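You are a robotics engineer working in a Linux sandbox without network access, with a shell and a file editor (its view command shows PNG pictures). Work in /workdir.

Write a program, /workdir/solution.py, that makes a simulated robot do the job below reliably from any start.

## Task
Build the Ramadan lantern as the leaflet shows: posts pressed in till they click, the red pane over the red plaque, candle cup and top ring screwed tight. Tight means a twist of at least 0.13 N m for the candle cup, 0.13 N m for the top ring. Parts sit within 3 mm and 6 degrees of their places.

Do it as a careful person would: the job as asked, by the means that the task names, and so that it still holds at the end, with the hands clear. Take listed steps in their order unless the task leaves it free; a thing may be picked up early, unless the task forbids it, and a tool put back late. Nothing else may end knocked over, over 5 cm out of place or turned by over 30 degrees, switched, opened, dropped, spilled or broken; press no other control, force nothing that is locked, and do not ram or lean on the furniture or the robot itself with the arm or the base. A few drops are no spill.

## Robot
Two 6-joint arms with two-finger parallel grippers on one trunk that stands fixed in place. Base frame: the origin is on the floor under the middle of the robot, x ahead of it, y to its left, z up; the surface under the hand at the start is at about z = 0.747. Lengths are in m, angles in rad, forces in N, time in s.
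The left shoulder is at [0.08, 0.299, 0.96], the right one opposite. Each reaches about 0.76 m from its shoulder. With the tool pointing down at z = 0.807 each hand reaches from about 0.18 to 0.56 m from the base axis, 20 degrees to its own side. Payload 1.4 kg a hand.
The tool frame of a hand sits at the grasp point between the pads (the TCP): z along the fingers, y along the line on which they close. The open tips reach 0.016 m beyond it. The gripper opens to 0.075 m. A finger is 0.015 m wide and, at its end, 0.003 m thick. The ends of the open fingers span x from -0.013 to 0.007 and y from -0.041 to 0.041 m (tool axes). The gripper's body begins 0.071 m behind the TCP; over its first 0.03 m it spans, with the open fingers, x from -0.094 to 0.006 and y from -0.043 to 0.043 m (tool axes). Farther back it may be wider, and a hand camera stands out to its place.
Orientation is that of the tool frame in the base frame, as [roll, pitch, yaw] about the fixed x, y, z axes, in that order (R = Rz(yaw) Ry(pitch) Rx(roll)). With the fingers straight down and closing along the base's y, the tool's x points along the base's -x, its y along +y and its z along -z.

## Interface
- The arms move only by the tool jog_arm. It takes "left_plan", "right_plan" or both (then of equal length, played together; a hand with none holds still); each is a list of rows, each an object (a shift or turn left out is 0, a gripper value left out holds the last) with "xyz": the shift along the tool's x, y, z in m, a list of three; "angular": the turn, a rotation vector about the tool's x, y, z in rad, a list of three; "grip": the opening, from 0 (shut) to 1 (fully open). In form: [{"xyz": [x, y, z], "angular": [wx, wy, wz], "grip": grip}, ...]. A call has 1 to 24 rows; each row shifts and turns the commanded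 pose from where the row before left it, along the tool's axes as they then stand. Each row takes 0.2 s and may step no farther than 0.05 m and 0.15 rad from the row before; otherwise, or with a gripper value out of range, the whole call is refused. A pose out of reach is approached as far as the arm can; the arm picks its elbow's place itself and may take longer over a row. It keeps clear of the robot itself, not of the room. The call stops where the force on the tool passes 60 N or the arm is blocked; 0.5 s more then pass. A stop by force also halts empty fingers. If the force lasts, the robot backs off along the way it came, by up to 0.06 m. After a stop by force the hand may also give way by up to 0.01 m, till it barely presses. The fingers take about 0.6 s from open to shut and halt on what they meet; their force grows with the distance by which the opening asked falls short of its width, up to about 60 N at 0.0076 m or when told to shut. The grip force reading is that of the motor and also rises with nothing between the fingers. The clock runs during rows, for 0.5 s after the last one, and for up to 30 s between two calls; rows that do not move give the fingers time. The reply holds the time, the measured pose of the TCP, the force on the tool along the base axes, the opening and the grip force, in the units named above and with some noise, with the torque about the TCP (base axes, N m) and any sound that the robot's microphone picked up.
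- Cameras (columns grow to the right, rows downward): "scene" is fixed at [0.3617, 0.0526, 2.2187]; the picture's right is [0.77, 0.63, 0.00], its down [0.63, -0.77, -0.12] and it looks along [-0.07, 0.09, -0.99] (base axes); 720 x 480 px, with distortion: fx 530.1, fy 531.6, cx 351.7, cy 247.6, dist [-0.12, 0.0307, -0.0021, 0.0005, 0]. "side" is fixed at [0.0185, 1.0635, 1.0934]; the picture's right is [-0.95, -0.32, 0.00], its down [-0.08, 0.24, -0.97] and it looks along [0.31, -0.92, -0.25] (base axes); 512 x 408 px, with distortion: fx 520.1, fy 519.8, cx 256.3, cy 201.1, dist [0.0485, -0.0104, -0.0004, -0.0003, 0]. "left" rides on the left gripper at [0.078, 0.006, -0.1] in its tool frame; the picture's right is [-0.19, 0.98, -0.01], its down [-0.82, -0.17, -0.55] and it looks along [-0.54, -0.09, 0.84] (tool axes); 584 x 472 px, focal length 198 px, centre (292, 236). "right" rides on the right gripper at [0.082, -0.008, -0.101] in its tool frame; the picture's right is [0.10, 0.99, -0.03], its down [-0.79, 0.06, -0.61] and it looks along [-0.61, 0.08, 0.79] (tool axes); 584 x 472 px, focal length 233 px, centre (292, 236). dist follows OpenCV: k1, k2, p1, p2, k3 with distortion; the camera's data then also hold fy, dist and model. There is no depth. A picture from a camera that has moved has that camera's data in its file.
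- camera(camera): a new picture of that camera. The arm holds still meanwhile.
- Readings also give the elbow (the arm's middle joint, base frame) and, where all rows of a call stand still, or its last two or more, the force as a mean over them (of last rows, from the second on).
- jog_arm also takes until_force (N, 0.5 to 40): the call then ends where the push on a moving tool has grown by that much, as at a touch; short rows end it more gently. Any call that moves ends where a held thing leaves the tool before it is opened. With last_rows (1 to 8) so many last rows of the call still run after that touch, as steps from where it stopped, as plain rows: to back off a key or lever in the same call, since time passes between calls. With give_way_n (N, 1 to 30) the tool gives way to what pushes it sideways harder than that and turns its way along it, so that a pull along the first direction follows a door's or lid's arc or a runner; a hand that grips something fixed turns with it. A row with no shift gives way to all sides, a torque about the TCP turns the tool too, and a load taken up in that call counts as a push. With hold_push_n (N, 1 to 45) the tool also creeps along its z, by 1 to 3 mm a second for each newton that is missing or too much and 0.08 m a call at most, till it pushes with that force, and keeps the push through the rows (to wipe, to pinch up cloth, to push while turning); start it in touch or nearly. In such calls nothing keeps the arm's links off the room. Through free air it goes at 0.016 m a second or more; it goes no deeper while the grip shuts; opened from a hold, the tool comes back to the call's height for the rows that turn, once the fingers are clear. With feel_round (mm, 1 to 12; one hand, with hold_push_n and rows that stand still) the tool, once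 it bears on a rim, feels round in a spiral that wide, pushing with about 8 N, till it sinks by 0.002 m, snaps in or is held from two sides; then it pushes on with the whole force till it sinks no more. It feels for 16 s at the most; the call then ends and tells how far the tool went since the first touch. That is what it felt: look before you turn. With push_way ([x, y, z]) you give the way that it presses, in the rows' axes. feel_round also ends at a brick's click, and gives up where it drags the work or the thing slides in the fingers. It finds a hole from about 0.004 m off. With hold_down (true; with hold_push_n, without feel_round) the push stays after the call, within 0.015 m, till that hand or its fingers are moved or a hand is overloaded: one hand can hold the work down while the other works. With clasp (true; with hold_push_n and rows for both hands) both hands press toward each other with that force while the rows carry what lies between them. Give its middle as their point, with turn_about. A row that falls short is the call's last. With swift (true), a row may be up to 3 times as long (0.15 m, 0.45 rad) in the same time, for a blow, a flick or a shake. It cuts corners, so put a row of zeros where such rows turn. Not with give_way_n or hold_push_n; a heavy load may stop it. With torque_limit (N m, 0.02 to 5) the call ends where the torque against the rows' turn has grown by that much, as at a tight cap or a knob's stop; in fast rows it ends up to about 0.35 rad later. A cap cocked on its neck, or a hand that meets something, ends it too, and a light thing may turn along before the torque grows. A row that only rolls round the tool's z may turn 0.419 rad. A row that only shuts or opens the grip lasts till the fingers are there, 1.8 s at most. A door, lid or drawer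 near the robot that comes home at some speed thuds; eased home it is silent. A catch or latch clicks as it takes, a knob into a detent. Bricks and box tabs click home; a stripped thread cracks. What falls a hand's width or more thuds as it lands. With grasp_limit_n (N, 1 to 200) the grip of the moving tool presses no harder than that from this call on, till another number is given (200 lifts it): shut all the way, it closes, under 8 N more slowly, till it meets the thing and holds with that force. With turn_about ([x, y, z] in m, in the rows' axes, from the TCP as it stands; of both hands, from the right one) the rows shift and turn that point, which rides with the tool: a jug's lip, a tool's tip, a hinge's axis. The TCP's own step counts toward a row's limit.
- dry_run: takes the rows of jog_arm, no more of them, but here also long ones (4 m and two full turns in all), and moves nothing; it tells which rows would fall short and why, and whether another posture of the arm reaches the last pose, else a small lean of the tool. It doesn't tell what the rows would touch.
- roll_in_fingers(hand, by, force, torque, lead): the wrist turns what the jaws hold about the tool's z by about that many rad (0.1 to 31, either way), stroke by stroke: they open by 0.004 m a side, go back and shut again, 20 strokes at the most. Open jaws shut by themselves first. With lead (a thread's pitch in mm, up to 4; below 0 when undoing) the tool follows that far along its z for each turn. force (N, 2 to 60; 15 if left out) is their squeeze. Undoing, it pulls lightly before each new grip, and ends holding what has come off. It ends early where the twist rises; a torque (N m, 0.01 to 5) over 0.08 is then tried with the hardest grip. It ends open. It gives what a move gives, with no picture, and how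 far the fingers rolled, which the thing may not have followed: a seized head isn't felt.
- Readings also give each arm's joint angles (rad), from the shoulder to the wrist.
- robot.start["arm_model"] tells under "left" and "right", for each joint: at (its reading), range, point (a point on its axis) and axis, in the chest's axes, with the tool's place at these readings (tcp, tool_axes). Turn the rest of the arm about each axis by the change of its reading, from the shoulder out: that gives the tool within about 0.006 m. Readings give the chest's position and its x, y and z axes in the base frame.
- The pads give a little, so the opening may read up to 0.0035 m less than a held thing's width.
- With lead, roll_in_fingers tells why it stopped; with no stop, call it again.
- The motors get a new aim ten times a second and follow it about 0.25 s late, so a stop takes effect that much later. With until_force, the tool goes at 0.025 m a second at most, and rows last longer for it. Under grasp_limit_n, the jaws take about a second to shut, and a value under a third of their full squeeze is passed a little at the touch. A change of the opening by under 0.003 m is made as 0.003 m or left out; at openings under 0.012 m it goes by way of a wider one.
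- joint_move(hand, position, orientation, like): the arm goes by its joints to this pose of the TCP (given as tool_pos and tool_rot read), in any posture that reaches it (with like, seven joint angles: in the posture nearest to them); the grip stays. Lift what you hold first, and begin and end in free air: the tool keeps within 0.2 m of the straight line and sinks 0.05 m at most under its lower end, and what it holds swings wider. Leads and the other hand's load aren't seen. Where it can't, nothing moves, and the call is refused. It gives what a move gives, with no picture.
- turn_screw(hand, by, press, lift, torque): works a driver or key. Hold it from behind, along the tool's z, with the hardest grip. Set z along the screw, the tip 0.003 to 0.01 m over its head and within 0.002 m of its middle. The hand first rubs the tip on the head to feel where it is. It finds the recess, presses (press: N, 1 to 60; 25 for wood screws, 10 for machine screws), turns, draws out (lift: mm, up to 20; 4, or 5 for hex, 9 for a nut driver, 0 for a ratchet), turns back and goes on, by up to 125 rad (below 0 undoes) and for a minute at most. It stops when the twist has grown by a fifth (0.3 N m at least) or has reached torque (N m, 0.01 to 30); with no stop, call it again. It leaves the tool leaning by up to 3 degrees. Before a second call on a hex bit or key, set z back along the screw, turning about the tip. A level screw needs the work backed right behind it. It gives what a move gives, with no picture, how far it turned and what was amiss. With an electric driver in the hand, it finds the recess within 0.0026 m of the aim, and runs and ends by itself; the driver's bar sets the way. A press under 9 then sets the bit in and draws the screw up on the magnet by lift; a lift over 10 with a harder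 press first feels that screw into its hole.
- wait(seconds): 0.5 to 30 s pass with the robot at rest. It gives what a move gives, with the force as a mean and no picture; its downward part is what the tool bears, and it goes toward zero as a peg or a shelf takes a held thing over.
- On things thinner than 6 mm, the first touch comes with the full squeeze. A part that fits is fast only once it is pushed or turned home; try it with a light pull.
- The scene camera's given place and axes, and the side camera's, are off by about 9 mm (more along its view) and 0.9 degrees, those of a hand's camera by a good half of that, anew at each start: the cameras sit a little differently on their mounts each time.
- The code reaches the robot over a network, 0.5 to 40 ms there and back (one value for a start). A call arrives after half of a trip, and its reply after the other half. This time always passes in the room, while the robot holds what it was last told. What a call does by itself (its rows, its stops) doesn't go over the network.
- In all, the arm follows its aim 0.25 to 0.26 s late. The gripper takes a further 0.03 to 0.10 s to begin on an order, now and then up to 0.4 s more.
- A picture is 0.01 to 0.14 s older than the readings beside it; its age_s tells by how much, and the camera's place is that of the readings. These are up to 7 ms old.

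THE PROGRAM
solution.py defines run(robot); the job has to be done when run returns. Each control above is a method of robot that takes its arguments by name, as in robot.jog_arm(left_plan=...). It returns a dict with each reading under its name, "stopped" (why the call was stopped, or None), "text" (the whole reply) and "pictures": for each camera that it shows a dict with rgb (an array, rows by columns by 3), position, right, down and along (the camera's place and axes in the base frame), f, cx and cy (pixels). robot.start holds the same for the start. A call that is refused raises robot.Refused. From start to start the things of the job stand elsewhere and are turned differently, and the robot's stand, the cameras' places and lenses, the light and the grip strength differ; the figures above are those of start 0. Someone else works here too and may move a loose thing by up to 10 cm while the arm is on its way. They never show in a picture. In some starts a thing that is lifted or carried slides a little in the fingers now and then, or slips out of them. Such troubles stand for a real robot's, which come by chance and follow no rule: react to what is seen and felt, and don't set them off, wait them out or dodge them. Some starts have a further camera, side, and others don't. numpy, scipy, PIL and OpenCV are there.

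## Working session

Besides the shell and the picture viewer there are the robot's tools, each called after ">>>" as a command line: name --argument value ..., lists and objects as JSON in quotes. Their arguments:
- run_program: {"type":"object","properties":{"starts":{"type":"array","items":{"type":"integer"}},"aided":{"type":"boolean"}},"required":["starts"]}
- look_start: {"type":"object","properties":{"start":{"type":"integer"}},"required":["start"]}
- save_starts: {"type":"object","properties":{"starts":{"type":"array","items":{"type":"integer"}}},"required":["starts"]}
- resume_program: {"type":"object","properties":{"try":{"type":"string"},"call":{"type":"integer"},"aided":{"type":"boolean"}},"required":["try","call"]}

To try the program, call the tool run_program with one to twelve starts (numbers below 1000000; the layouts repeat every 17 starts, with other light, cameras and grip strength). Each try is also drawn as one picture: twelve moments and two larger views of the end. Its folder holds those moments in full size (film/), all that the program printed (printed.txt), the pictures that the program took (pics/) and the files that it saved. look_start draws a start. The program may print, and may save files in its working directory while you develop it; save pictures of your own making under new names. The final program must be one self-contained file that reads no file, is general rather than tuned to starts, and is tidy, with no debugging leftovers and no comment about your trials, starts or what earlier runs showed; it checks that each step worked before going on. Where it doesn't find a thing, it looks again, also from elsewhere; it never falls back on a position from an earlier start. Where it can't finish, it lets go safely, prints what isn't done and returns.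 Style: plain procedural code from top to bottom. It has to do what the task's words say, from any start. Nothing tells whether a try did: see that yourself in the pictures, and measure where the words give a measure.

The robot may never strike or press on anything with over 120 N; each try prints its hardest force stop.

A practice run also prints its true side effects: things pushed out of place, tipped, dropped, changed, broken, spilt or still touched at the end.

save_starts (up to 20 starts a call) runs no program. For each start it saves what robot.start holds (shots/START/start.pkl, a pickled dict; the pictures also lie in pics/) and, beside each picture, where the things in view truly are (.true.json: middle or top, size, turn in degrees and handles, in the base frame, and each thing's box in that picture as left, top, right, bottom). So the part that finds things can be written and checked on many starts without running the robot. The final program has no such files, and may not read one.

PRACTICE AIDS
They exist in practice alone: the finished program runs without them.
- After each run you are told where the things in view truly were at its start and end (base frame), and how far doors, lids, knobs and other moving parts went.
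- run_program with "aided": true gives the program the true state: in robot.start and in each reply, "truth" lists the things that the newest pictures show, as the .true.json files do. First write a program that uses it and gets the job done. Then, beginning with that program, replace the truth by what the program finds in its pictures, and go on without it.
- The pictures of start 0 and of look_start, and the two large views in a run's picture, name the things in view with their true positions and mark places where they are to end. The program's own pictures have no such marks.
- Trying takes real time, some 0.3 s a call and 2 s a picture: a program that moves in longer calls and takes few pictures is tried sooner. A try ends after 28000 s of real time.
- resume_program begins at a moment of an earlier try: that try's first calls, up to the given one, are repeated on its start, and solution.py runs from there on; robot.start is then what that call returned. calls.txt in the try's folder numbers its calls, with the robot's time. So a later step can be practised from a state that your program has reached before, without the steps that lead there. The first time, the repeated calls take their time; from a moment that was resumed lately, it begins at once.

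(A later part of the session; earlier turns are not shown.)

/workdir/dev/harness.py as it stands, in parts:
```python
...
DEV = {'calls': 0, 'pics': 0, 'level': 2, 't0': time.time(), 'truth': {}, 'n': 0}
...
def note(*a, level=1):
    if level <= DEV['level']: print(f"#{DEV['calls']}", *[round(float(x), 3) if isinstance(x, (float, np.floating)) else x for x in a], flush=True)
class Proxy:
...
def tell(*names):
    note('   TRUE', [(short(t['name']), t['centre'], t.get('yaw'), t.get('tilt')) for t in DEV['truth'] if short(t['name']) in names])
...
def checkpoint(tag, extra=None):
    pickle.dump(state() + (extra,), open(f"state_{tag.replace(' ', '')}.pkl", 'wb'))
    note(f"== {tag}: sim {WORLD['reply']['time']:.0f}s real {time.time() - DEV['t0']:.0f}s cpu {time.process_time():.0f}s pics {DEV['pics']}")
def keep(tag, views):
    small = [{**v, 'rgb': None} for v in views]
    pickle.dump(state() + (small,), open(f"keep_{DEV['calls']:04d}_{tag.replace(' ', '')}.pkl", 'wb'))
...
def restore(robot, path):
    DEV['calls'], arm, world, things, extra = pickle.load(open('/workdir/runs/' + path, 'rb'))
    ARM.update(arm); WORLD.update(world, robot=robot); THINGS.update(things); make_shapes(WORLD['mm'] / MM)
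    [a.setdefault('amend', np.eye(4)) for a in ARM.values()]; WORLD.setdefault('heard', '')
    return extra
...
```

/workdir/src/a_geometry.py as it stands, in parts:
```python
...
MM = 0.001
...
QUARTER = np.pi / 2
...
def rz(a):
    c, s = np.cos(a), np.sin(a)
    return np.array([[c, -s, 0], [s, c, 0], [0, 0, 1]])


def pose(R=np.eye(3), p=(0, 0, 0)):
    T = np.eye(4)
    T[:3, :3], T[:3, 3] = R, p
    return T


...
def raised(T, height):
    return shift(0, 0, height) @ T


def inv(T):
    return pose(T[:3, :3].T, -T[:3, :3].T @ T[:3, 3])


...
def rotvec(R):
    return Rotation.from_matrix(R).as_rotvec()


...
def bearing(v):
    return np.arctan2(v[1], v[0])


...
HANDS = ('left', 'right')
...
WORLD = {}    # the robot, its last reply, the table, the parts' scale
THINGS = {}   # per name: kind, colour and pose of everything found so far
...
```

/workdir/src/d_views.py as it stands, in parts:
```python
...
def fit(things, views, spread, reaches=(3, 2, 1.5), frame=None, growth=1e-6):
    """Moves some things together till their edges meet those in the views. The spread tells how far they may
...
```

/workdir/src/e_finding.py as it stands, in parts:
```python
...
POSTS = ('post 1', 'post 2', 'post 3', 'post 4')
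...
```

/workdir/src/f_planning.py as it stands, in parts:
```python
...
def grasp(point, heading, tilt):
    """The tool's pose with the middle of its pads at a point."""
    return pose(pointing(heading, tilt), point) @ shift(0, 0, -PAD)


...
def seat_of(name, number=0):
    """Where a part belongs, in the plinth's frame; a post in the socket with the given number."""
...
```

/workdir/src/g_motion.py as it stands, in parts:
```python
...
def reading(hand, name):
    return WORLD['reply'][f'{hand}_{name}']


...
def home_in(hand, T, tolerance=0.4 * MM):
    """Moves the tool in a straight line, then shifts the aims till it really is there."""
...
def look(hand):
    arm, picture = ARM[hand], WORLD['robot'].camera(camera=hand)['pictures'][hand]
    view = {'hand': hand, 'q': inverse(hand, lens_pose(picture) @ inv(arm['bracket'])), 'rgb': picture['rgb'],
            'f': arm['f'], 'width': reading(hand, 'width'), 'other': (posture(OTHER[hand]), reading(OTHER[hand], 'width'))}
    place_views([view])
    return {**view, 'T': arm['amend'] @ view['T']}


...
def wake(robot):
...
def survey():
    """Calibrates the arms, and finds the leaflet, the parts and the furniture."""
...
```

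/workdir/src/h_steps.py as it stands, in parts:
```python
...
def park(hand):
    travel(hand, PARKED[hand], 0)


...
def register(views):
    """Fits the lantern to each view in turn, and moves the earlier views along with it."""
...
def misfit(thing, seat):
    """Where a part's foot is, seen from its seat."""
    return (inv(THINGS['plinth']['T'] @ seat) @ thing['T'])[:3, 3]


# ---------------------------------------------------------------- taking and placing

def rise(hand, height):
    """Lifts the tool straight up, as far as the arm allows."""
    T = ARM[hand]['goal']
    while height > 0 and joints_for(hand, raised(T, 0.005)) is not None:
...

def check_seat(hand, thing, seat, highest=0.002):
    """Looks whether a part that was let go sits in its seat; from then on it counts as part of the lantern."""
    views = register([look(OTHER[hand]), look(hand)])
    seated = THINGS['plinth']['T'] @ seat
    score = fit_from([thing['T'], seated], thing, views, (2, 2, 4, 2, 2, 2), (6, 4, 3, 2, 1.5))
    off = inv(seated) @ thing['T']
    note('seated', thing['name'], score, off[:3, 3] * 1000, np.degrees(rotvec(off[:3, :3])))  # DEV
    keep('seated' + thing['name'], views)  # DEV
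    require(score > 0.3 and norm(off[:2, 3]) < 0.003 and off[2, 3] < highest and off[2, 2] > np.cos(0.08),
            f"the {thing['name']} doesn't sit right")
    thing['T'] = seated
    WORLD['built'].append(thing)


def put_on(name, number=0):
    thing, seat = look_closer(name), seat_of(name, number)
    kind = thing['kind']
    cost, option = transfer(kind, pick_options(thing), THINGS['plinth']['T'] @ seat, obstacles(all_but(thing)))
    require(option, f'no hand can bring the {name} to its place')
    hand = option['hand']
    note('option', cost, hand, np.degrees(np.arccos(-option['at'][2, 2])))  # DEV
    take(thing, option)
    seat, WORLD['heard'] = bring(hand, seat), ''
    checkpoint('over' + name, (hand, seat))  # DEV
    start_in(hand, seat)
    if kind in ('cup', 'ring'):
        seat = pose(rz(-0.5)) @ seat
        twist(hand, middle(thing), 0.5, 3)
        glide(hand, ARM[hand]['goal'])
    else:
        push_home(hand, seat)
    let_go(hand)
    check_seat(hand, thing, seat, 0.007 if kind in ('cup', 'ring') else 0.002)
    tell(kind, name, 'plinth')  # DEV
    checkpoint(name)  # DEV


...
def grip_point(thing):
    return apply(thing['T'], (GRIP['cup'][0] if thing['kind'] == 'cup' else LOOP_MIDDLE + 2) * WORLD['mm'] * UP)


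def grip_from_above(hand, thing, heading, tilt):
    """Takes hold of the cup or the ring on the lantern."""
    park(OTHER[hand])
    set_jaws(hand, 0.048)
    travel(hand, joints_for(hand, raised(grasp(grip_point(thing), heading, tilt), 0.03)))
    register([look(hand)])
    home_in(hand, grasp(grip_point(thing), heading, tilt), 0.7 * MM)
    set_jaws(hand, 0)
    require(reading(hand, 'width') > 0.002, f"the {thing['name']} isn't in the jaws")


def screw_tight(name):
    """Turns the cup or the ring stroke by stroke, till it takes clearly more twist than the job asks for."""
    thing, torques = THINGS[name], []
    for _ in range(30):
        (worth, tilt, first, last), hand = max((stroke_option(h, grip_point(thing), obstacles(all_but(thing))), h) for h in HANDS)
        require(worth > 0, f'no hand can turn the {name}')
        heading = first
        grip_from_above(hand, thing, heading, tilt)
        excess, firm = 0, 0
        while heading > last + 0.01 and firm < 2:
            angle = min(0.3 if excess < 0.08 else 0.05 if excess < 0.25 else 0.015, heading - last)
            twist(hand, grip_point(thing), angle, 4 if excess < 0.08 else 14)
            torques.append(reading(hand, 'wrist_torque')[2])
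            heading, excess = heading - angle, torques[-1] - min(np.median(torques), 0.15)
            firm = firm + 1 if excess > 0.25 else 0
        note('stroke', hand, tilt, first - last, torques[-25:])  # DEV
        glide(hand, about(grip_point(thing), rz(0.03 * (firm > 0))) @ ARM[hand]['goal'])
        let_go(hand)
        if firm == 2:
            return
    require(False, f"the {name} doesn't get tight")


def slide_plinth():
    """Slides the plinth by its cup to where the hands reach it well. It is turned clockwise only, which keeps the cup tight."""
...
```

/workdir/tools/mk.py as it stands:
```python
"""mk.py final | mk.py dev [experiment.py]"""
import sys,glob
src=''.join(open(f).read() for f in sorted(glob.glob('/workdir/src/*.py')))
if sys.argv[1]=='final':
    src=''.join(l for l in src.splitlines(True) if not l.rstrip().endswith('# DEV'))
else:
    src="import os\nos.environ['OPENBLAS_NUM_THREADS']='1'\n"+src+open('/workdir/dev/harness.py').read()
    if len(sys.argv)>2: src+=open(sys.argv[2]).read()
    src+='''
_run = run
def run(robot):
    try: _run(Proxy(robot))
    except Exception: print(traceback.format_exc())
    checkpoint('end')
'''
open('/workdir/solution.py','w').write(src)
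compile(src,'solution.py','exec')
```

View /workdir/runs/026_start17/film.png

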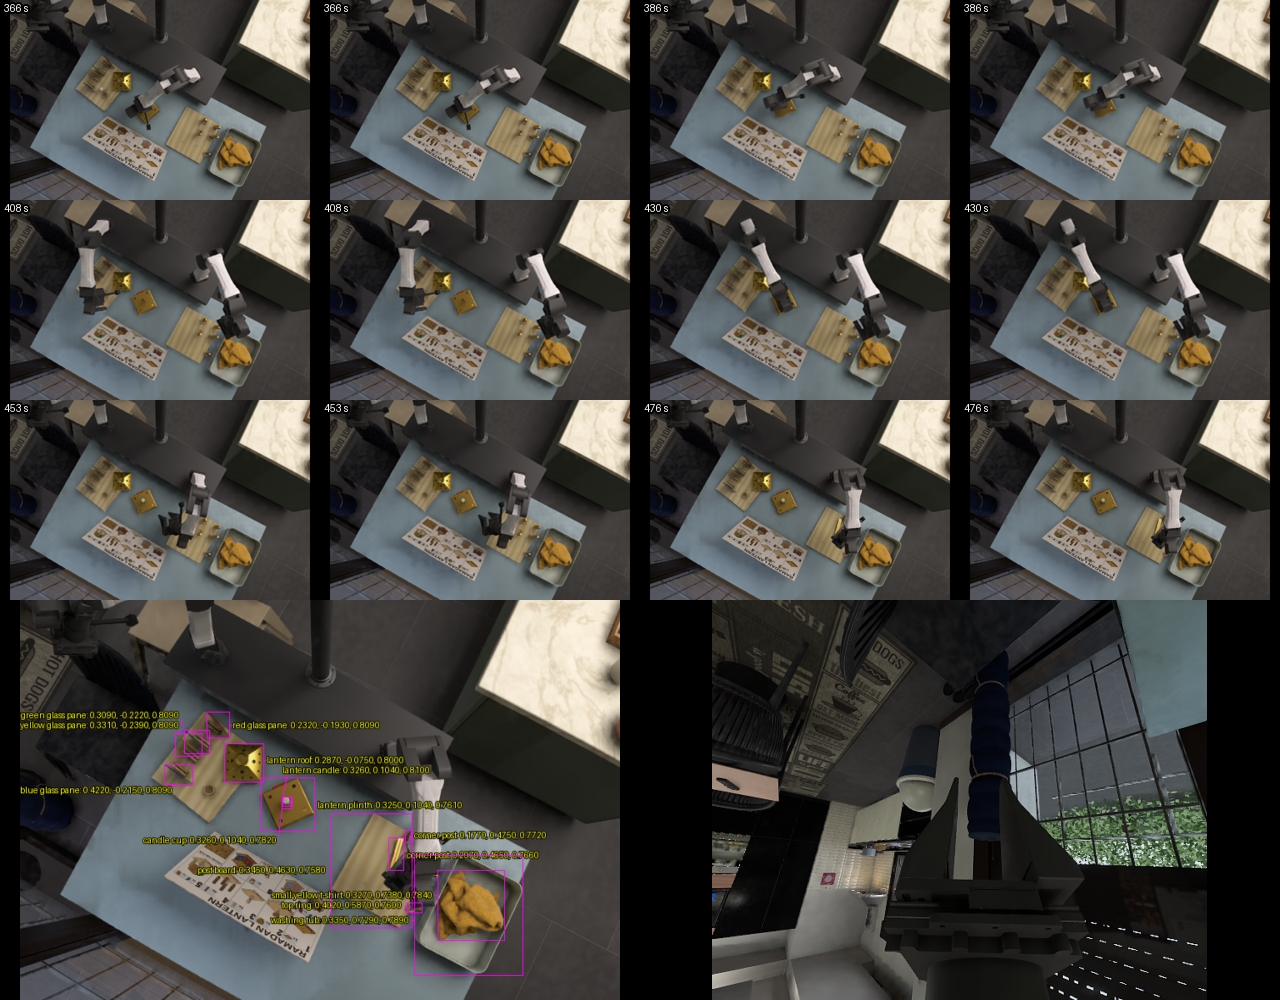

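```bash
cd /workdir && tail -12 runs/026_start17/calls.txt | cut -c1-250; sed -n 10,26p runs/026_start17/printed.txt
```

```text
304 462.9 s camera
305 465.6 s jog_arm
306 465.6 s camera
307 467.3 s jog_arm
308 469.9 s jog_arm
309 470.0 s camera
310 470.8 s jog_arm
311 471.5 s jog_arm
312 472.8 s jog_arm
313 473.6 s jog_arm
314 474.5 s jog_arm
315 476.4 s jog_arm
#269 pregrasp 0.455 0.177 [-1.15  0.79 -0.23]
#272 gripped 0.021 F [-0.61 -0.23  0.41] M [-0.01, 0.02, -0.01] w 0.02
#278 == overcandle: sim 434s real 81s cpu 10s pics 9
#280    lantern left 0.812 [-0.73  1.75  0.22] [0.16 0.13 0.18]
#280    lantern right 0.822 [ 2.75  0.84 -0.54] [-0.18 -0.05 -0.11]
#280    held 0.7 [-0.78 -0.98 -0.08] [-0.23  0.1   0.  ]
#284    lantern left 0.805 [-0.   -0.03 -0.11] [-0.    0.08 -0.08]
#284    lantern right 0.764 [ 0.46 -0.19  0.35] [ 0.01 -0.18 -0.04]
#284    held 0.755 [0.33 0.03 0.39] [-0.17  0.29  0.  ]
#284    at [ 1.16 -0.85  4.05]
#292    tap [ 0.33 -0.75 -3.16] F [-0.9 -0.9  1.3] M [-0.03, 0.03, -0.03] w 0.019
#294    lantern left 0.751 [-0.04  0.09  0.1 ] [0.07 0.02 0.02]
#294    lantern right 0.834 [-1.11  0.63 -0.32] [-0.15 -0.07  0.19]
#294    held 0.75 [ 0.12  0.   -0.11] [ 0.25 -0.53  0.  ]
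#294    seen [-0.29  0.48 -3.05]
#295    down [ 0.03 -0.82  0.1 ] F [2.1 2.6 1.6] M [-0.02, -0.02, 0.0] w 0.019
#299    lantern left 0.759 [0.03 0.04 0.  ] [-0.01  0.01 -0.03]
```

```bash
cd /workdir && cat > dev/z8.py <<'E'
def run(robot):
    restore(robot, '026_start17/state_candle.pkl')
    for n, name in enumerate(POSTS): put_on(name, n)
    for name in WORLD['panes']: put_on(name)
    put_on('roof'); put_on('ring')
E
python3 tools/mk.py dev dev/z8.py; python3 - <<'E'
import pickle
print([round(pickle.load(open(f'/workdir/view/cal/d{s}.pkl','rb'))[1]['mm']*1000,3) for s in range(17)])
E
```

```text
[np.float64(0.94), np.float64(1.029), np.float64(1.016), np.float64(0.997), np.float64(0.944), np.float64(0.928), np.float64(1.03), np.float64(1.031), np.float64(1.03), np.float64(0.996), np.float64(1.029), np.float64(1.028), np.float64(0.948), np.float64(0.965), np.float64(0.939), np.float64(1.004), np.float64(1.028)]
```

>>> resume_program --try "026_start17" --call 299 --aided true

```text
start 17: the program ran to its end; ended at 629 s after 134 calls; force stops 0; side effects: none; picture: runs/027_start17/film.png
truly, at the start (base frame, m): lantern plinth middle [0.357, 0.129, 0.761], turned 100.0 degrees; lantern candle middle [0.394, -0.147, 0.788], turned -9.0 degrees; red glass pane middle [0.232, -0.193, 0.809], turned -107.0 degrees; blue glass pane middle [0.422, -0.215, 0.809], turned 86.0 degrees; yellow glass pane middle [0.331, -0.239, 0.809], turned 83.0 degrees; green glass pane middle [0.309, -0.222, 0.809], turned -100.0 degrees; lantern roof middle [0.287, -0.075, 0.8], turned 28.0 degrees; candle cup middle [0.265, 0.347, 0.773], turned -63.0 degrees; corner post middle [0.239, 0.555, 0.816], turned -89.0 degrees; corner post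 middle [0.242, 0.469, 0.815], turned -99.0 degrees; corner post middle [0.292, 0.574, 0.815], turned 98.0 degrees; corner post middle [0.328, 0.484, 0.815], turned 78.0 degrees; top ring middle [0.402, 0.587, 0.76], turned 19.0 degrees; post board middle [0.345, 0.463, 0.758], turned -89.0 degrees; pane board middle [0.355, -0.173, 0.762], turned -97.0 degrees; lantern leaflet middle [0.604, 0.169, 0.88], turned -89.0 degrees
truly, at the end (base frame, m): lantern plinth middle [0.325, 0.103, 0.761], turned -34.0 degrees; lantern candle middle [0.326, 0.104, 0.81], turned -70.0 degrees; red glass pane middle [0.232, -0.193, 0.809], turned -107.0 degrees; blue glass pane middle [0.422, -0.215, 0.809], turned 86.0 degrees; yellow glass pane middle [0.331, -0.239, 0.809], turned 83.0 degrees; green glass pane middle [0.309, -0.222, 0.809], turned -100.0 degrees; lantern roof middle [0.287, -0.075, 0.8], turned 28.0 degrees; candle cup middle [0.326, 0.104, 0.782], turned -39.0 degrees; corner post middle [0.378, 0.394, 0.766], turned 6.0 degrees; corner post middle [0.242, 0.469, 0.815], turned -99.0 degrees; corner post middle [0.336, 0.049, 0.814], turned 58.0 degrees; corner post middle [0.271, 0.094, 0.814], turned 56.0 degrees; top ring middle [0.402, 0.587, 0.76], turned 19.0 degrees; post board middle [0.345, 0.463, 0.758], turned -89.0 degrees; lantern leaflet middle [0.604, 0.169, 0.88], turned -89.0 degrees; washing tub middle [0.335, 0.729, 0.789], turned 3.0 degrees
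.1  4.5] M [-0.18, 0.01, -0.01] w 0.014
#414    lantern right 0.777 [-0.27 -0.77  0.47] [-0.1  -0.03  0.06]
#414    lantern left 0.776 [ 0.26  1.01 -0.28] [ 0.11  0.09 -0.12]
#414 seated post 2 0.769 [-0.57 -0.58  1.55] [-0.53 -0.24 -0.64]
#414    TRUE [('plinth', [0.325, 0.103, 0.761], -34.0, 0), ('post', [0.239, 0.555, 0.816], -89.0, 0), ('post', [0.242, 0.469, 0.815], -99.0, 0), ('post', [0.336, 0.049, 0.814], 58.0, 0), ('post', [0.271, 0.094, 0.814], 56.0, 0)]
#414 == post 2: sim 586s real 281s cpu 15s pics 38
#423 closer post 3 1.09 [ 0.44 -0.03  0.2 ] [0.1  0.   0.47]
#423 option 0.0 left 15.0
#426 pregrasp 0.786 0.346 [-0.21 -0.02 -0.2 ]
#430 gripped 0.015 F [-0.36 -0.15  1.22] M [0.01, 0.03, 0.04] w 0.014
#433    >> {'stopped': 'stopped in row 7 (left hand): the held thing left the tool; the commanded pose is now the measured one', 'heard': 'thud', 'stopped in row 7 (left hand)': 'the held thing left the tool; the commanded pose is now the measured one'}
Traceback (most recent call last):
  File "solution.py", line 1690, in run
    try: _run(Proxy(robot))
         ~~~~^^^^^^^^^^^^^^
  File "solution.py", line 1684, in run
    for n, name in enumerate(POSTS): put_on(name, n)
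                                     ~~~~~~^^^^^^^^^
  File "solution.py", line 1567, in put_on
    seat, WORLD['heard'] = bring(hand, seat), ''
                           ~~~~~^^^^^^^^^^^^
  File "solution.py", line 1491, in bring
    travel(hand, joints_for(hand, raised(T @ inv(thing['hold']), GRIP[thing['kind']][2] * WORLD['mm'] + 0.02)))
    ~~~~~~^^^^^^^^^^^^^^^^^^^^^^^^^^^^^^^^^^^^^^^^^^^^^^^^^^^^^^^^^^^^^^^^^^^^^^^^^^^^^^^^^^^^^^^^^^^^^^^^^^^^^
  File "solution.py", line 1330, in travel
    drive(hand, [b for a, b in zip([posture(hand), *way], way) if norm(b - a) > 1e-6], still)
    ~~~~~^^^^^^^^^^^^^^^^^^^^^^^^^^^^^^^^^^^^^^^^^^^^^^^^^^^^^^^^^^^^^^^^^^^^^^^^^^^^^^^^^^^^
  File "solution.py", line 1264, in drive
    jog(hand, [{'xyz': D[:3, 3].tolist(), 'angular': rotvec(D[:3, :3]).tolist()} for D in steps] + [STILL] * still, **options)
    ~~~^^^^^^^^^^^^^^^^^^^^^^^^^^^^^^^^^^^^^^^^^^^^^^^^^^^^^^^^^^^^^^^^^^^^^^^^^^^^^^^^^^^^^^^^^^^^^^^^^^^^^^^^^^^^^^^^^^^^^^^
  File "solution.py", line 1251, in jog
    raise RuntimeError(f"the {hand} arm stopped: {reply['stopped'] or 'out of reach'}")
RuntimeError: the left arm stopped: stopped in row 7 (left hand): the held thing left the tool; the commanded pose is now the measured one

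#433 == end: sim 629s real 325s cpu 18s pics 42
```

```bash
cd /workdir && python3 - <<'E'
s=open('src/h_steps.py').read()
s=s.replace("""    thing['T'] = seated
    WORLD['built'].append(thing)
""","""    thing['T'] = raised(seated, off[2, 3] * (thing['kind'] in SCREWED))
    WORLD['built'].append(thing)
""")
s=s.replace("def check_seat(hand, thing, seat, highest=0.002):","def check_seat(hand, thing, seat):")
s=s.replace("    seated = THINGS['plinth']['T'] @ seat\n","    seated, highest = THINGS['plinth']['T'] @ seat, 0.0075 if thing['kind'] in SCREWED else 0.003\n")
s=s.replace("check_seat(hand, thing, seat, 0.007 if kind in ('cup', 'ring') else 0.002)","check_seat(hand, thing, seat)")
s=s.replace("if kind in ('cup', 'ring'):","if kind in SCREWED:")
s=s.replace("# ---------------------------------------------------------------- taking and placing\n","# ---------------------------------------------------------------- taking and placing\n\nSCREWED = ('cup', 'ring')\n\n")
s=s.replace("""    register([look(hand)])
    home_in(hand, grasp(grip_point(thing), heading, tilt), 0.7 * MM)
""","""    views = register([look(hand)])
    before = thing['T']  # DEV
    score = fit([thing], views, (0.01, 0.01, 1, 0.01, 0.01, 5), frame=thing['T'])[0]
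    note('   on stud', score, misfit(thing, seat_of(thing['name'])) * 1000, np.degrees(rotvec((thing['T'] @ inv(before))[:3, :3])))  # DEV
    keep('stud', views)  # DEV
    home_in(hand, grasp(grip_point(thing), heading, tilt), 0.7 * MM)
""")
s=s.replace("""        heading = first
        grip_from_above""","""        heading = first - (first - bearing(thing['T'][:, 0])) % QUARTER * (name == 'ring')
        grip_from_above""")
s=s.replace("""            torques.append(reading(hand, 'wrist_torque')[2])
""","""            thing['T'] = thing['T'] @ pose(rz(-angle))
            torques.append(reading(hand, 'wrist_torque')[2])
""")
s=s.replace("""        if firm == 2:
            return
""","""        if firm == 2:
            tell(name, 'plinth', 'roof')  # DEV
            checkpoint('tight' + name)  # DEV
            return
""")
open('src/h_steps.py','w').write(s)
E
cat > dev/z9.py <<'E'
def run(robot):
    wake(robot); survey(); checkpoint('survey')
    put_on('cup'); screw_tight('cup'); slide_plinth(); checkpoint('slid')
    put_on('candle')
    for n, name in enumerate(POSTS): put_on(name, n)
    for name in WORLD['panes']: put_on(name)
    put_on('roof'); put_on('ring'); screw_tight('ring')
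    for h in HANDS: park(h)
E
python3 - <<'E'
s=open('/workdir/tools/mk.py').read()
s=s.replace("""    try: _run(Proxy(robot))
    except Exception: print(traceback.format_exc())
    checkpoint('end')
""","""    import sys
    out = sys.stdout; sys.stdout = open('log.txt', 'w')
    try: _run(Proxy(robot))
    except Exception: print(traceback.format_exc())
    checkpoint('end'); sys.stdout.close(); sys.stdout = out
    L = [l for l in open('log.txt') if not l.startswith('#') and not l.startswith('  ') and l.strip()]
    print('built', [t['name'] for t in WORLD['built']]); print(''.join(L)[-500:])
""")
open('/workdir/tools/mk.py','w').write(s)
E
python3 tools/mk.py dev dev/z9.py
```

```text
(no output)
```

>>> run_program --starts '[18,19,22,34]' --aided true

```text
start 18: the program ran to its end; ended at 637 s after 487 calls; force stops 0; side effects: fn candle is still touched; picture: runs/028_start18/film.png
truly, at the start (base frame, m): lantern plinth middle [0.449, 0.159, 0.767], turned 58.0 degrees; lantern candle middle [0.562, -0.277, 0.796], turned -27.0 degrees; red glass pane middle [0.439, -0.235, 0.82], turned -90.0 degrees; blue glass pane middle [0.474, -0.23, 0.82], turned 101.0 degrees; green glass pane middle [0.379, -0.235, 0.82], turned 90.0 degrees; yellow glass pane middle [0.319, -0.234, 0.82], turned -90.0 degrees; lantern roof middle [0.405, -0.094, 0.81], turned 7.0 degrees; candle cup middle [0.543, 0.33, 0.781], turned -4.0 degrees; corner post middle [0.322, 0.536, 0.827], turned 175.0 degrees; corner post middle [0.323, 0.486, 0.828], turned -92.0 degrees; corner post middle [0.394, 0.529, 0.827], turned 99.0 degrees; corner post middle [0.372, 0.476, 0.827], turned 76.0 degrees; top ring middle [0.468, 0.441, 0.772],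 turned 129.0 degrees; post board middle [0.435, 0.451, 0.764], turned -92.0 degrees; pane board middle [0.437, -0.173, 0.769], turned -90.0 degrees
truly, at the end (base frame, m): lantern plinth middle [0.318, 0.068, 0.767], turned 16.0 degrees; lantern candle middle [0.315, 0.079, 0.84], turned 19.0 degrees; red glass pane middle [0.439, -0.235, 0.82], turned -90.0 degrees; blue glass pane middle [0.474, -0.23, 0.82], turned 101.0 degrees; green glass pane middle [0.379, -0.235, 0.82], turned 90.0 degrees; yellow glass pane middle [0.319, -0.234, 0.82], turned -90.0 degrees; lantern roof middle [0.405, -0.094, 0.81], turned 7.0 degrees; candle cup middle [0.318, 0.069, 0.79], turned 117.0 degrees; corner post middle [0.322, 0.536, 0.827], turned 175.0 degrees; corner post middle [0.323, 0.486, 0.828], turned -92.0 degrees; corner post middle [0.394, 0.529, 0.827], turned 99.0 degrees; corner post middle [0.372, 0.476, 0.827], turned 76.0 degrees; top ring middle [0.468, 0.441, 0.772], turned 129.0 degrees; post board middle [0.435, 0.451, 0.764], turned -92.0 degrees; pane board middle [0.437, -0.173, 0.769], turned -90.0 degrees; lantern leaflet middle [0.694, 0.135, 0.885], turned -90.0 degrees
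built ['plinth', 'cup']
Traceback (most recent call last):
RuntimeError: the candle doesn't go in

start 19: the program ran to its end; ended at 570 s after 417 calls; force stops 0; side effects: fn post3 is still touched; picture: runs/028_start19/film.png
truly, at the start (base frame, m): lantern plinth middle [0.471, 0.037, 0.762], turned 42.0 degrees; lantern candle middle [0.556, -0.297, 0.791], turned 171.0 degrees; red glass pane middle [0.482, -0.377, 0.814], turned 90.0 degrees; yellow glass pane middle [0.369, -0.406, 0.814], turned -63.0 degrees; green glass pane middle [0.423, -0.371, 0.814], turned -93.0 degrees; blue glass pane middle [0.338, -0.401, 0.814], turned 107.0 degrees; lantern roof middle [0.348, -0.223, 0.804], turned 58.0 degrees; candle cup middle [0.596, 0.351, 0.775], turned -44.0 degrees; corner post middle [0.365, 0.396, 0.822], turned -95.0 degrees; corner post middle [0.353, 0.3, 0.821], turned -84.0 degrees; corner post middle [0.416, 0.401, 0.821], turned -177.0 degrees; corner post middle [0.417, 0.342, 0.821], turned 91.0 degrees; top ring middle [0.507, 0.298, 0.767], turned -34.0 degrees; pane board middle [0.426, -0.326, 0.763], turned -76.0 degrees; small yellow t-shirt middle [0.498, 0.558, 0.784], its own corners (two of the hem, then the upper outer ends) [[0.574, 0.502, 0.752], [0.398, 0.489, 0.756], [0.43, 0.557, 0.752], [0.519, 0.56, 0.752]], the middle of its top edge [0.434, 0.578, 0.753], 18% lying open; washing tub middle [0.505, 0.548, 0.789], turned -2.0 degrees
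truly, at the end (base frame, m): lantern plinth middle [0.341, -0.038, 0.762], turned -21.0 degrees; lantern candle middle [0.341, -0.037, 0.815], turned -95.0 degrees; red glass pane middle [0.482, -0.377, 0.814], turned 90.0 degrees; yellow glass pane middle [0.369, -0.406, 0.814], turned -63.0 degrees; green glass pane middle [0.423, -0.371, 0.814], turned -93.0 degrees; blue glass pane middle [0.338, -0.401, 0.814], turned 107.0 degrees; lantern roof middle [0.348, -0.223, 0.804], turned 58.0 degrees; candle cup middle [0.341, -0.037, 0.785], turned -33.0 degrees; corner post middle [0.365, 0.396, 0.822], turned -95.0 degrees; corner post middle [0.353, 0.3, 0.821], turned -84.0 degrees; corner post middle [0.416, 0.401, 0.821], turned -177.0 degrees; corner post middle [0.3, -0.087, 0.83], turned 2.0 degrees; top ring middle [0.507, 0.298, 0.767], turned -34.0 degrees; pane board middle [0.426, -0.326, 0.763], turned -76.0 degrees; post board middle [0.469, 0.285, 0.759], turned -95.0 degrees; lantern leaflet middle [0.727, 0.0, 0.88], turned -93.0 degrees
built ['plinth', 'cup', 'candle']
Traceback (most recent call last):
RuntimeError: the post 1 sticks

start 22: the program ran to its end; ended at 218 s after 130 calls; force stops 0; side effects: none; picture: runs/028_start22/film.png
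truly, at the start (base frame, m): lantern plinth middle [0.462, 0.002, 0.762], turned -92.0 degrees; lantern candle middle [0.463, -0.397, 0.788], turned -21.0 degrees; red glass pane middle [0.38, -0.416, 0.809], turned 91.0 degrees; yellow glass pane middle [0.253, -0.432, 0.809], turned 79.0 degrees; green glass pane middle [0.305, -0.416, 0.809], turned 80.0 degrees; blue glass pane middle [0.324, -0.414, 0.809], turned 81.0 degrees; lantern roof middle [0.261, -0.235, 0.797], turned -20.0 degrees; candle cup middle [0.517, 0.268, 0.774], turned -108.0 degrees; corner post middle [0.345, 0.398, 0.815], turned 87.0 degrees; corner post middle [0.316, 0.331, 0.816], turned -97.0 degrees; corner post middle [0.39, 0.388, 0.816], turned -97.0 degrees; corner post middle [0.381, 0.323, 0.816], turned -97.0 degrees; top ring middle [0.401, 0.258, 0.766], turned -13.0 degrees; pane board middle [0.336, -0.371, 0.762], turned -88.0 degrees; small yellow t-shirt middle [0.454, 0.549, 0.784], its own corners (two of the hem, then the upper outer ends) [[0.527, 0.489, 0.753], [0.35, 0.485, 0.756], [0.386, 0.551, 0.752], [0.475, 0.549, 0.752]], the middle of its top edge [0.391, 0.572, 0.753], 18% lying open; washing tub middle [0.461, 0.538, 0.788], turned -5.0 degrees
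truly, at the end (base frame, m): lantern plinth middle [0.462, 0.003, 0.762], turned -92.0 degrees; lantern candle middle [0.463, -0.397, 0.788], turned -21.0 degrees; red glass pane middle [0.38, -0.416, 0.809], turned 91.0 degrees; yellow glass pane middle [0.253, -0.432, 0.809], turned 79.0 degrees; green glass pane middle [0.305, -0.416, 0.809], turned 80.0 degrees; blue glass pane middle [0.324, -0.414, 0.809], turned 81.0 degrees; lantern roof middle [0.261, -0.235, 0.797], turned -20.0 degrees; candle cup middle [0.463, 0.003, 0.786], turned -83.0 degrees; corner post middle [0.345, 0.398, 0.815], turned 87.0 degrees; corner post middle [0.316, 0.331, 0.816], turned -97.0 degrees; corner post middle [0.39, 0.388, 0.816], turned -97.0 degrees; corner post middle [0.381, 0.323, 0.816], turned -97.0 degrees; top ring middle [0.401, 0.258, 0.766], turned -13.0 degrees; lantern leaflet middle [0.634, -0.095, 0.88], turned -98.0 degrees; pane board middle [0.336, -0.371, 0.762], turned -88.0 degrees; small yellow t-shirt middle [0.454, 0.549, 0.784], its own corners (two of the hem, then the upper outer ends) [[0.527, 0.489, 0.753], [0.35, 0.485, 0.756], [0.386, 0.551, 0.752], [0.475, 0.549, 0.752]], the middle of its top edge [0.391, 0.572, 0.753], 18% lying open
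built ['plinth', 'cup']
Traceback (most recent call last):
RuntimeError: the right hand can't reach that far

start 34: the program ran to its end; ended at 651 s after 516 calls; force stops 0; side effects: fn post3 is still touched; picture: runs/028_start34/film.png
truly, at the start (base frame, m): lantern plinth middle [0.357, 0.129, 0.761], turned 100.0 degrees; lantern candle middle [0.394, -0.147, 0.788], turned -9.0 degrees; red glass pane middle [0.232, -0.193, 0.809], turned -107.0 degrees; blue glass pane middle [0.422, -0.215, 0.809], turned 86.0 degrees; yellow glass pane middle [0.331, -0.239, 0.809], turned 83.0 degrees; green glass pane middle [0.309, -0.222, 0.809], turned -100.0 degrees; lantern roof middle [0.287, -0.075, 0.8], turned 28.0 degrees; candle cup middle [0.265, 0.347, 0.773], turned -63.0 degrees; corner post middle [0.239, 0.555, 0.816], turned -89.0 degrees; corner post middle [0.242, 0.469, 0.815], turned -99.0 degrees; corner post middle [0.292, 0.574, 0.815], turned 98.0 degrees; corner post middle [0.328, 0.484, 0.815], turned 78.0 degrees; top ring middle [0.4, 0.589, 0.76], turned 20.0 degrees; post board middle [0.345, 0.463, 0.758], turned -89.0 degrees; pane board middle [0.355, -0.173, 0.762], turned -97.0 degrees; lantern leaflet middle [0.604, 0.169, 0.88], turned -89.0 degrees
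truly, at the end (base frame, m): lantern plinth middle [0.345, 0.085, 0.761], turned 47.0 degrees; lantern candle middle [0.345, 0.085, 0.81], turned -71.0 degrees; red glass pane middle [0.232, -0.193, 0.809], turned -107.0 degrees; blue glass pane middle [0.422, -0.215, 0.809], turned 86.0 degrees; yellow glass pane middle [0.331, -0.239, 0.809], turned 83.0 degrees; green glass pane middle [0.309, -0.222, 0.809], turned -100.0 degrees; lantern roof middle [0.287, -0.075, 0.8], turned 28.0 degrees; candle cup middle [0.345, 0.086, 0.782], turned 19.0 degrees; corner post middle [0.239, 0.555, 0.816], turned -89.0 degrees; corner post middle [0.242, 0.469, 0.815], turned -99.0 degrees; corner post middle [0.292, 0.574, 0.815], turned 98.0 degrees; corner post middle [0.381, 0.043, 0.824], turned 95.0 degrees; top ring middle [0.4, 0.589, 0.76], turned 20.0 degrees; pane board middle [0.355, -0.173, 0.762], turned -97.0 degrees; lantern leaflet middle [0.604, 0.169, 0.88], turned -89.0 degrees; post board middle [0.345, 0.463, 0.758], turned -89.0 degrees
built ['plinth', 'cup', 'candle']
Traceback (most recent call last):
RuntimeError: the post 1 doesn't go in
```

```bash
cd /workdir; ls runs/028_start18 | head -5; sed -n '1,200p' runs/028_start18/log.txt | grep -v "try " | cut -c1-200 | head -120
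```

```text
calls.txt
film
film.png
keep_0094_closercup.pkl
keep_0098_pregrasp.pkl
#88 bundle 42 points 396 median 0.224 slack [0.13 0.13 0.11 0.59 0.87 0.64]
#88 leaflet {'green': array([ 0.4 ,  0.27, -0.23], dtype=float32), 'blue': array([-0.36, -0.78,  0.55], dtype=float32), 'yellow': array([-0.26,  0.62, -0.35], dtype=float32)}
#88 plinth [(np.float64(0.44), np.float64(0.953)), (np.float64(0.5), np.float64(1.005)), (np.float64(0.89), np.float64(1.032))]
#88 plaque [0.   0.79 0.   0.  ]
#88 block 0.858 [0.43 0.45 0.74]
#88 block 0.795 [ 0.44 -0.17  0.74]
#88 block 0.85 [0.46 0.72 0.77]
#88 == survey: sim 136s real 437s cpu 97s pics 42
#94 closer cup 1.01 [-0.91  1.09  1.77] [-0.12  0.06  0.65]
#94 option 0.002 left 15.0
#98 pregrasp 0.773 0.618 [-0.21 -0.   -0.94]
#102 gripped 0.033 F [4.73 0.4  1.34] M [0.04, 0.07, -0.01] w 0.032
#107 == overcup: sim 211s real 518s cpu 105s pics 47
#109    lantern right 0.874 [ 1.55  0.24 -0.08] [-0.06 -0.04  0.02]
#109    lantern left 0.823 [-1.32  0.35  0.04] [-0.19 -0.19 -0.  ]
#109    held 0.721 [0.92 0.4  0.43] [ 0.02 -0.5   0.  ]
#114    lantern right 0.855 [ 0.23  0.09 -0.09] [ 0.   -0.   -0.04]
#114    lantern left 0.787 [-1.04 -1.52 -0.18] [ 0.04 -0.11 -0.16]
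#114    held 0.722 [-0.07  0.28 -0.07] [0.25 0.06 0.  ]
#114    at [-0.08  1.65  4.94]
#116    tap [-0.01 -0.24 -5.36] F [0.7 1.  3. ] M [-0.34, 0.07, 0.03] w 0.032
#118    lantern right 0.854 [-0.   -0.17  0.02] [ 0.03 -0.    0.01]
#118    lantern left 0.805 [ 0.11 -0.01 -0.31] [ 0.11 -0.19  0.08]
#118    held 0.721 [ 0.27  0.16 -0.  ] [-0.13 -0.65  0.  ]
#118    seen [ 0.17  0.16 -5.07]
#124    lantern right 0.867 [-0.04  0.12  0.01] [-0.02 -0.05  0.05]
#124    lantern left 0.815 [1.03 1.37 0.73] [-0.18  0.36  0.1 ]
#124 seated cup 0.798 [0.22 0.04 5.25] [ 0.34 -0.42  0.26]
#124    TRUE [('plinth', [0.449, 0.159, 0.767], 58.0, 0), ('cup', [0.449, 0.159, 0.795], 40.0, 0)]
#124 == cup: sim 222s real 540s cpu 106s pics 55
#128    lantern left 0.845 [-1.47 -0.45 -0.44] [ 0.23  0.11 -0.17]
#128    on stud 0.736 [-0.01 -0.    5.28] [-0.  0.  0.]
#148 stroke left 0.25 3.6 [0.06, 0.03, 0.07, 0.04, 0.09, 0.07, 0.06, 0.04, 0.05, 0.01, 0.07, 0.04]
#155    lantern left 0.847 [ 0.07  0.11 -0.39] [ 0.3  -0.06 -0.01]
#155    on stud 0.784 [-0.01 -0.    5.04] [ 0. -0. -0.]
#169 stroke left 0.25 3.6 [0.06, 0.03, 0.07, 0.04, 0.09, 0.07, 0.06, 0.04, 0.05, 0.01, 0.07, 0.04, 0.04, 0.03, 0.04, 0.07, 0.1, 0.08, 0.05, 0.09, 0.08, 0.08, 0.03, 0.09]
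#176    lantern left 0.787 [-0.01  0.63 -0.49] [ 0.13 -0.02  0.09]
#176    on stud 0.738 [-0.01 -0.    4.69] [-0. -0.  0.]
#192 stroke left 0.25 3.6 [0.04, 0.04, 0.03, 0.04, 0.07, 0.1, 0.08, 0.05, 0.09, 0.08, 0.08, 0.03, 0.09, 0.07, 0.06, 0.04, 0.05, 0.07, 0.08, 0.03, 0.05, 0.05, 0.05, 0.01, 0.1]
#199    lantern left 0.802 [0.29 0.01 0.17] [ 0.15 -0.15  0.05]
#199    on stud 0.805 [-0.01 -0.    4.42] [-0. -0.  0.]
#217 stroke left 0.25 3.6 [0.09, 0.07, 0.06, 0.04, 0.05, 0.07, 0.08, 0.03, 0.05, 0.05, 0.05, 0.01, 0.1, 0.05, 0.07, 0.04, 0.07, 0.04, 0.07, 0.04, 0.09, 0.07, 0.07, 0.06, 0.01]
#224    lantern left 0.778 [ 0.5   0.87 -0.24] [0.09 0.02 0.15]
#224    on stud 0.735 [-0.01 -0.    3.96] [-0. -0.  0.]
#242 stroke left 0.25 3.6 [0.1, 0.05, 0.07, 0.04, 0.07, 0.04, 0.07, 0.04, 0.09, 0.07, 0.07, 0.06, 0.01, 0.07, 0.02, 0.05, 0.05, 0.02, 0.07, 0.05, 0.04, 0.08, 0.05, 0.09, 0.05]
#249    lantern left 0.77 [-0.14  0.29 -0.2 ] [ 0.09 -0.07 -0.  ]
#249    on stud 0.795 [-0.01 -0.    3.62] [-0. -0.  0.]
#264 stroke left 0.25 3.6 [0.01, 0.07, 0.02, 0.05, 0.05, 0.02, 0.07, 0.05, 0.04, 0.08, 0.05, 0.09, 0.05, 0.04, 0.05, 0.07, 0.05, 0.04, 0.05, 0.05, 0.07, 0.08, 0.04, 0.01, 0.05]
#271    lantern left 0.764 [-0.38 -1.81 -0.12] [ 0.09 -0.06 -0.2 ]
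#271    on stud 0.792 [-0.01 -0.    3.24] [-0. -0. -0.]
#286 stroke left 0.25 3.6 [0.05, 0.04, 0.05, 0.07, 0.05, 0.04, 0.05, 0.05, 0.07, 0.08, 0.04, 0.01, 0.05, 0.09, 0.04, 0.0, 0.06, 0.09, 0.06, 0.05, 0.07, 0.04, 0.02, 0.02, 0.07]
#293    lantern left 0.744 [ 0.08  0.64 -0.2 ] [0.05 0.   0.04]
#293    on stud 0.775 [-0.01 -0.    2.71] [-0. -0.  0.]
#309 stroke left 0.25 3.6 [0.05, 0.09, 0.04, 0.0, 0.06, 0.09, 0.06, 0.05, 0.07, 0.04, 0.02, 0.02, 0.07, 0.06, 0.01, 0.06, 0.06, 0.07, 0.01, 0.03, 0.02, 0.07, 0.05, -0.01, 0.05]
#316    lantern left 0.726 [ 0.01  0.87 -0.21] [ 0.08 -0.17 -0.02]
#316    on stud 0.805 [-0.01 -0.    2.25] [-0. -0.  0.]
#325 stroke left 0.25 3.6 [0.0, 0.06, 0.09, 0.06, 0.05, 0.07, 0.04, 0.02, 0.02, 0.07, 0.06, 0.01, 0.06, 0.06, 0.07, 0.01, 0.03, 0.02, 0.07, 0.05, -0.01, 0.05, 0.1, 0.81, 0.87]
#328    TRUE [('plinth', [0.449, 0.159, 0.767], 58.0, 0), ('roof', [0.405, -0.094, 0.81], 7.0, 0), ('cup', [0.449, 0.159, 0.791], -174.0, 0)]
#328 == tightcup: sim 490s real 927s cpu 110s pics 64
#328 spot 2.526 [0.06 0.13 0.47 0.08 0.02 0.05 0.  ]
#328 slide 0.0 left [-135.17  -83.34    0.  ] [ 0.   -0.   -0.79]
#331    lantern left 0.652 [ 0.72 -1.36  0.6 ] [-0.98 -0.03 -0.54]
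#331    on stud 0.655 [-0.01 -0.    1.02] [-0.  0.  0.]
#350    lantern left 0.43 [0.72 2.44 2.97] [ 0.03 -1.    2.83]
#350 == slid: sim 521s real 980s cpu 115s pics 66
#357 closer candle 0.738 [ 0.86 -0.26  1.38] [ 0.5  -0.04  0.21]
#357 option 0.018 right 25.0
#360 pregrasp 0.732 0.075 [-0.46  0.15 -0.91]
#365 gripped 0.023 F [-0.98  0.28  0.58] M [0.01, 0.0, 0.0] w 0.021
#371 == overcandle: sim 560s real 1032s cpu 119s pics 71
#373    lantern left 0.446 [-0.88 -1.78 -0.67] [-0.35  1.17  0.67]
#373    lantern right 0.335 [ 1.26 -1.86  1.83] [-0.41  0.27 -0.96]
#373    held 0.735 [-0.28 -2.48  3.23] [0.45 1.39 0.02]
#377    lantern left 0.464 [ 0.03 -0.08 -0.17] [-0.2   0.62 -0.17]
#377    lantern right 0.265 [ 0.63 -0.45  0.42] [-0.4  -0.38 -0.61]
#377    held 0.701 [-0.12 -0.6   0.07] [0.02 0.33 0.  ]
#377    at [-0.96 -1.    4.76]
#385    tap [0.33 0.43 0.99] F [-0.8  1.3 12.3] M [-0.1, 0.16, 0.03] w 0.021
#387    lantern left 0.509 [ 0.11  0.11 -0.13] [-0.05  0.35 -0.08]
#387    lantern right 0.35 [ 0.85  0.37 -1.84] [-0.43  1.17  0.44]
#387    held 0.6 [-0.17  2.55 -1.63] [-0.35  0.7   0.04]
#387    seen [-0.85  0.62  1.38]
#390    lantern left 0.52 [-0.02  0.21  0.07] [ 0.01  0.2  -0.3 ]
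#390    lantern right 0.387 [-0.12  0.3   1.11] [-0.32 -0.38  0.69]
#390    held 0.742 [-0.36 -0.34 -0.37] [-0.94 -0.98 -0.03]
#390    at [ 1.01 -2.6   2.41]
#398    tap [-0.36 -0.38 -0.14] F [0.7 1.9 9.7] M [-0.08, 0.11, -0.04] w 0.021
#400    lantern left 0.496 [-0.06 -0.25  0.18] [-0.27 -0.02  0.02]
#400    lantern right 0.356 [-0.22 -0.44 -0.32] [ 0.37  0.68 -0.23]
#400    held 0.769 [-0.02  0.44 -0.52] [-0.91 -0.96  0.  ]
#400    seen [-1.17  0.37 -0.51]
#403    lantern left 0.527 [-0.2   0.16  0.4 ] [-0.18  0.35 -0.29]
#403    lantern right 0.374 [0.1  0.65 0.69] [ 0.5  -0.32  0.36]
#403    held 0.76 [-0.67 -0.48 -0.34] [0.46 0.34 0.02]
#403    at [-0.35 -2.32  1.98]
#411    tap [ 0.23 -0.16 -1.33] F [2.1 1.4 7.5] M [-0.01, 0.07, 0.0] w 0.021
#413    lantern left 0.511 [-0.11  0.41  0.32] [-0.07  0.16 -0.03]
#413    lantern right 0.36 [-0.39  0.11 -1.34] [0.26 0.09 0.52]
#413    held 0.728 [0.73 0.76 0.33] [-0.08 -0.62  0.  ]
#413    seen [1.41 0.49 0.03]
#416    lantern left 0.536 [-0.01 -0.17 -0.15] [-0.07  0.08  0.09]
#416    lantern right 0.343 [ 1.01 -0.3   1.23] [ 0.43 -0.33 -0.37]
#416    held 0.735 [ 0.78 -0.88  0.52] [0.49 0.3  0.  ]
#416    at [-0.34 -1.09  2.45]
#418    tap [-0.44  0.93 -0.67] F [0.7 2.3 8.3] M [-0.02, -0.04, -0.01] w 0.021
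#420    lantern left 0.523 [ 0.09  0.08 -0.06] [ 0.04  0.06 -0.01]
#420    lantern right 0.311 [-0.47  0.31 -1.41] [-0.23 -0.12 -0.17]
#420    held 0.713 [-0.46 -0.29  0.72] [0.65 1.92 0.04]
#420    seen [-0.21  0.49  1.53]
#423    lantern left 0.52 [-0.23 -0.06  0.08] [ 0.12 -0.12 -0.13]
#423    lantern right 0.331 [-0.52  0.55  0.26] [-0.24 -0.24  0.22]
#423    held 0.757 [-0.02  0.46 -0.71] [-0.38 -1.51 -0.02]
#423    at [0.51 1.33 3.28]
#426    tap [-0.29 -1.1   0.19] F [-2.4 -3.2  7.8] M [-0.01, 0.01, -0.01] w 0.021
#428    lantern left 0.55 [ 0.16 -0.08 -0.11] [-0.11  0.02  0.03]
#428    lantern right 0.365 [ 0.52 -1.   -0.61] [0.05 0.06 0.05]
#428    held 0.695 [ 0.29 -0.3   0.16] [ 0.24 -0.12  0.  ]
#428    seen [-1.26 -1.21  1.07]
#431    lantern left 0.512 [-0.08  0.15  0.22] [ 0.1  -0.06  0.04]
#431    lantern right 0.338 [1.08 0.63 0.08] [ 0.13 -0.44 -0.01]
```

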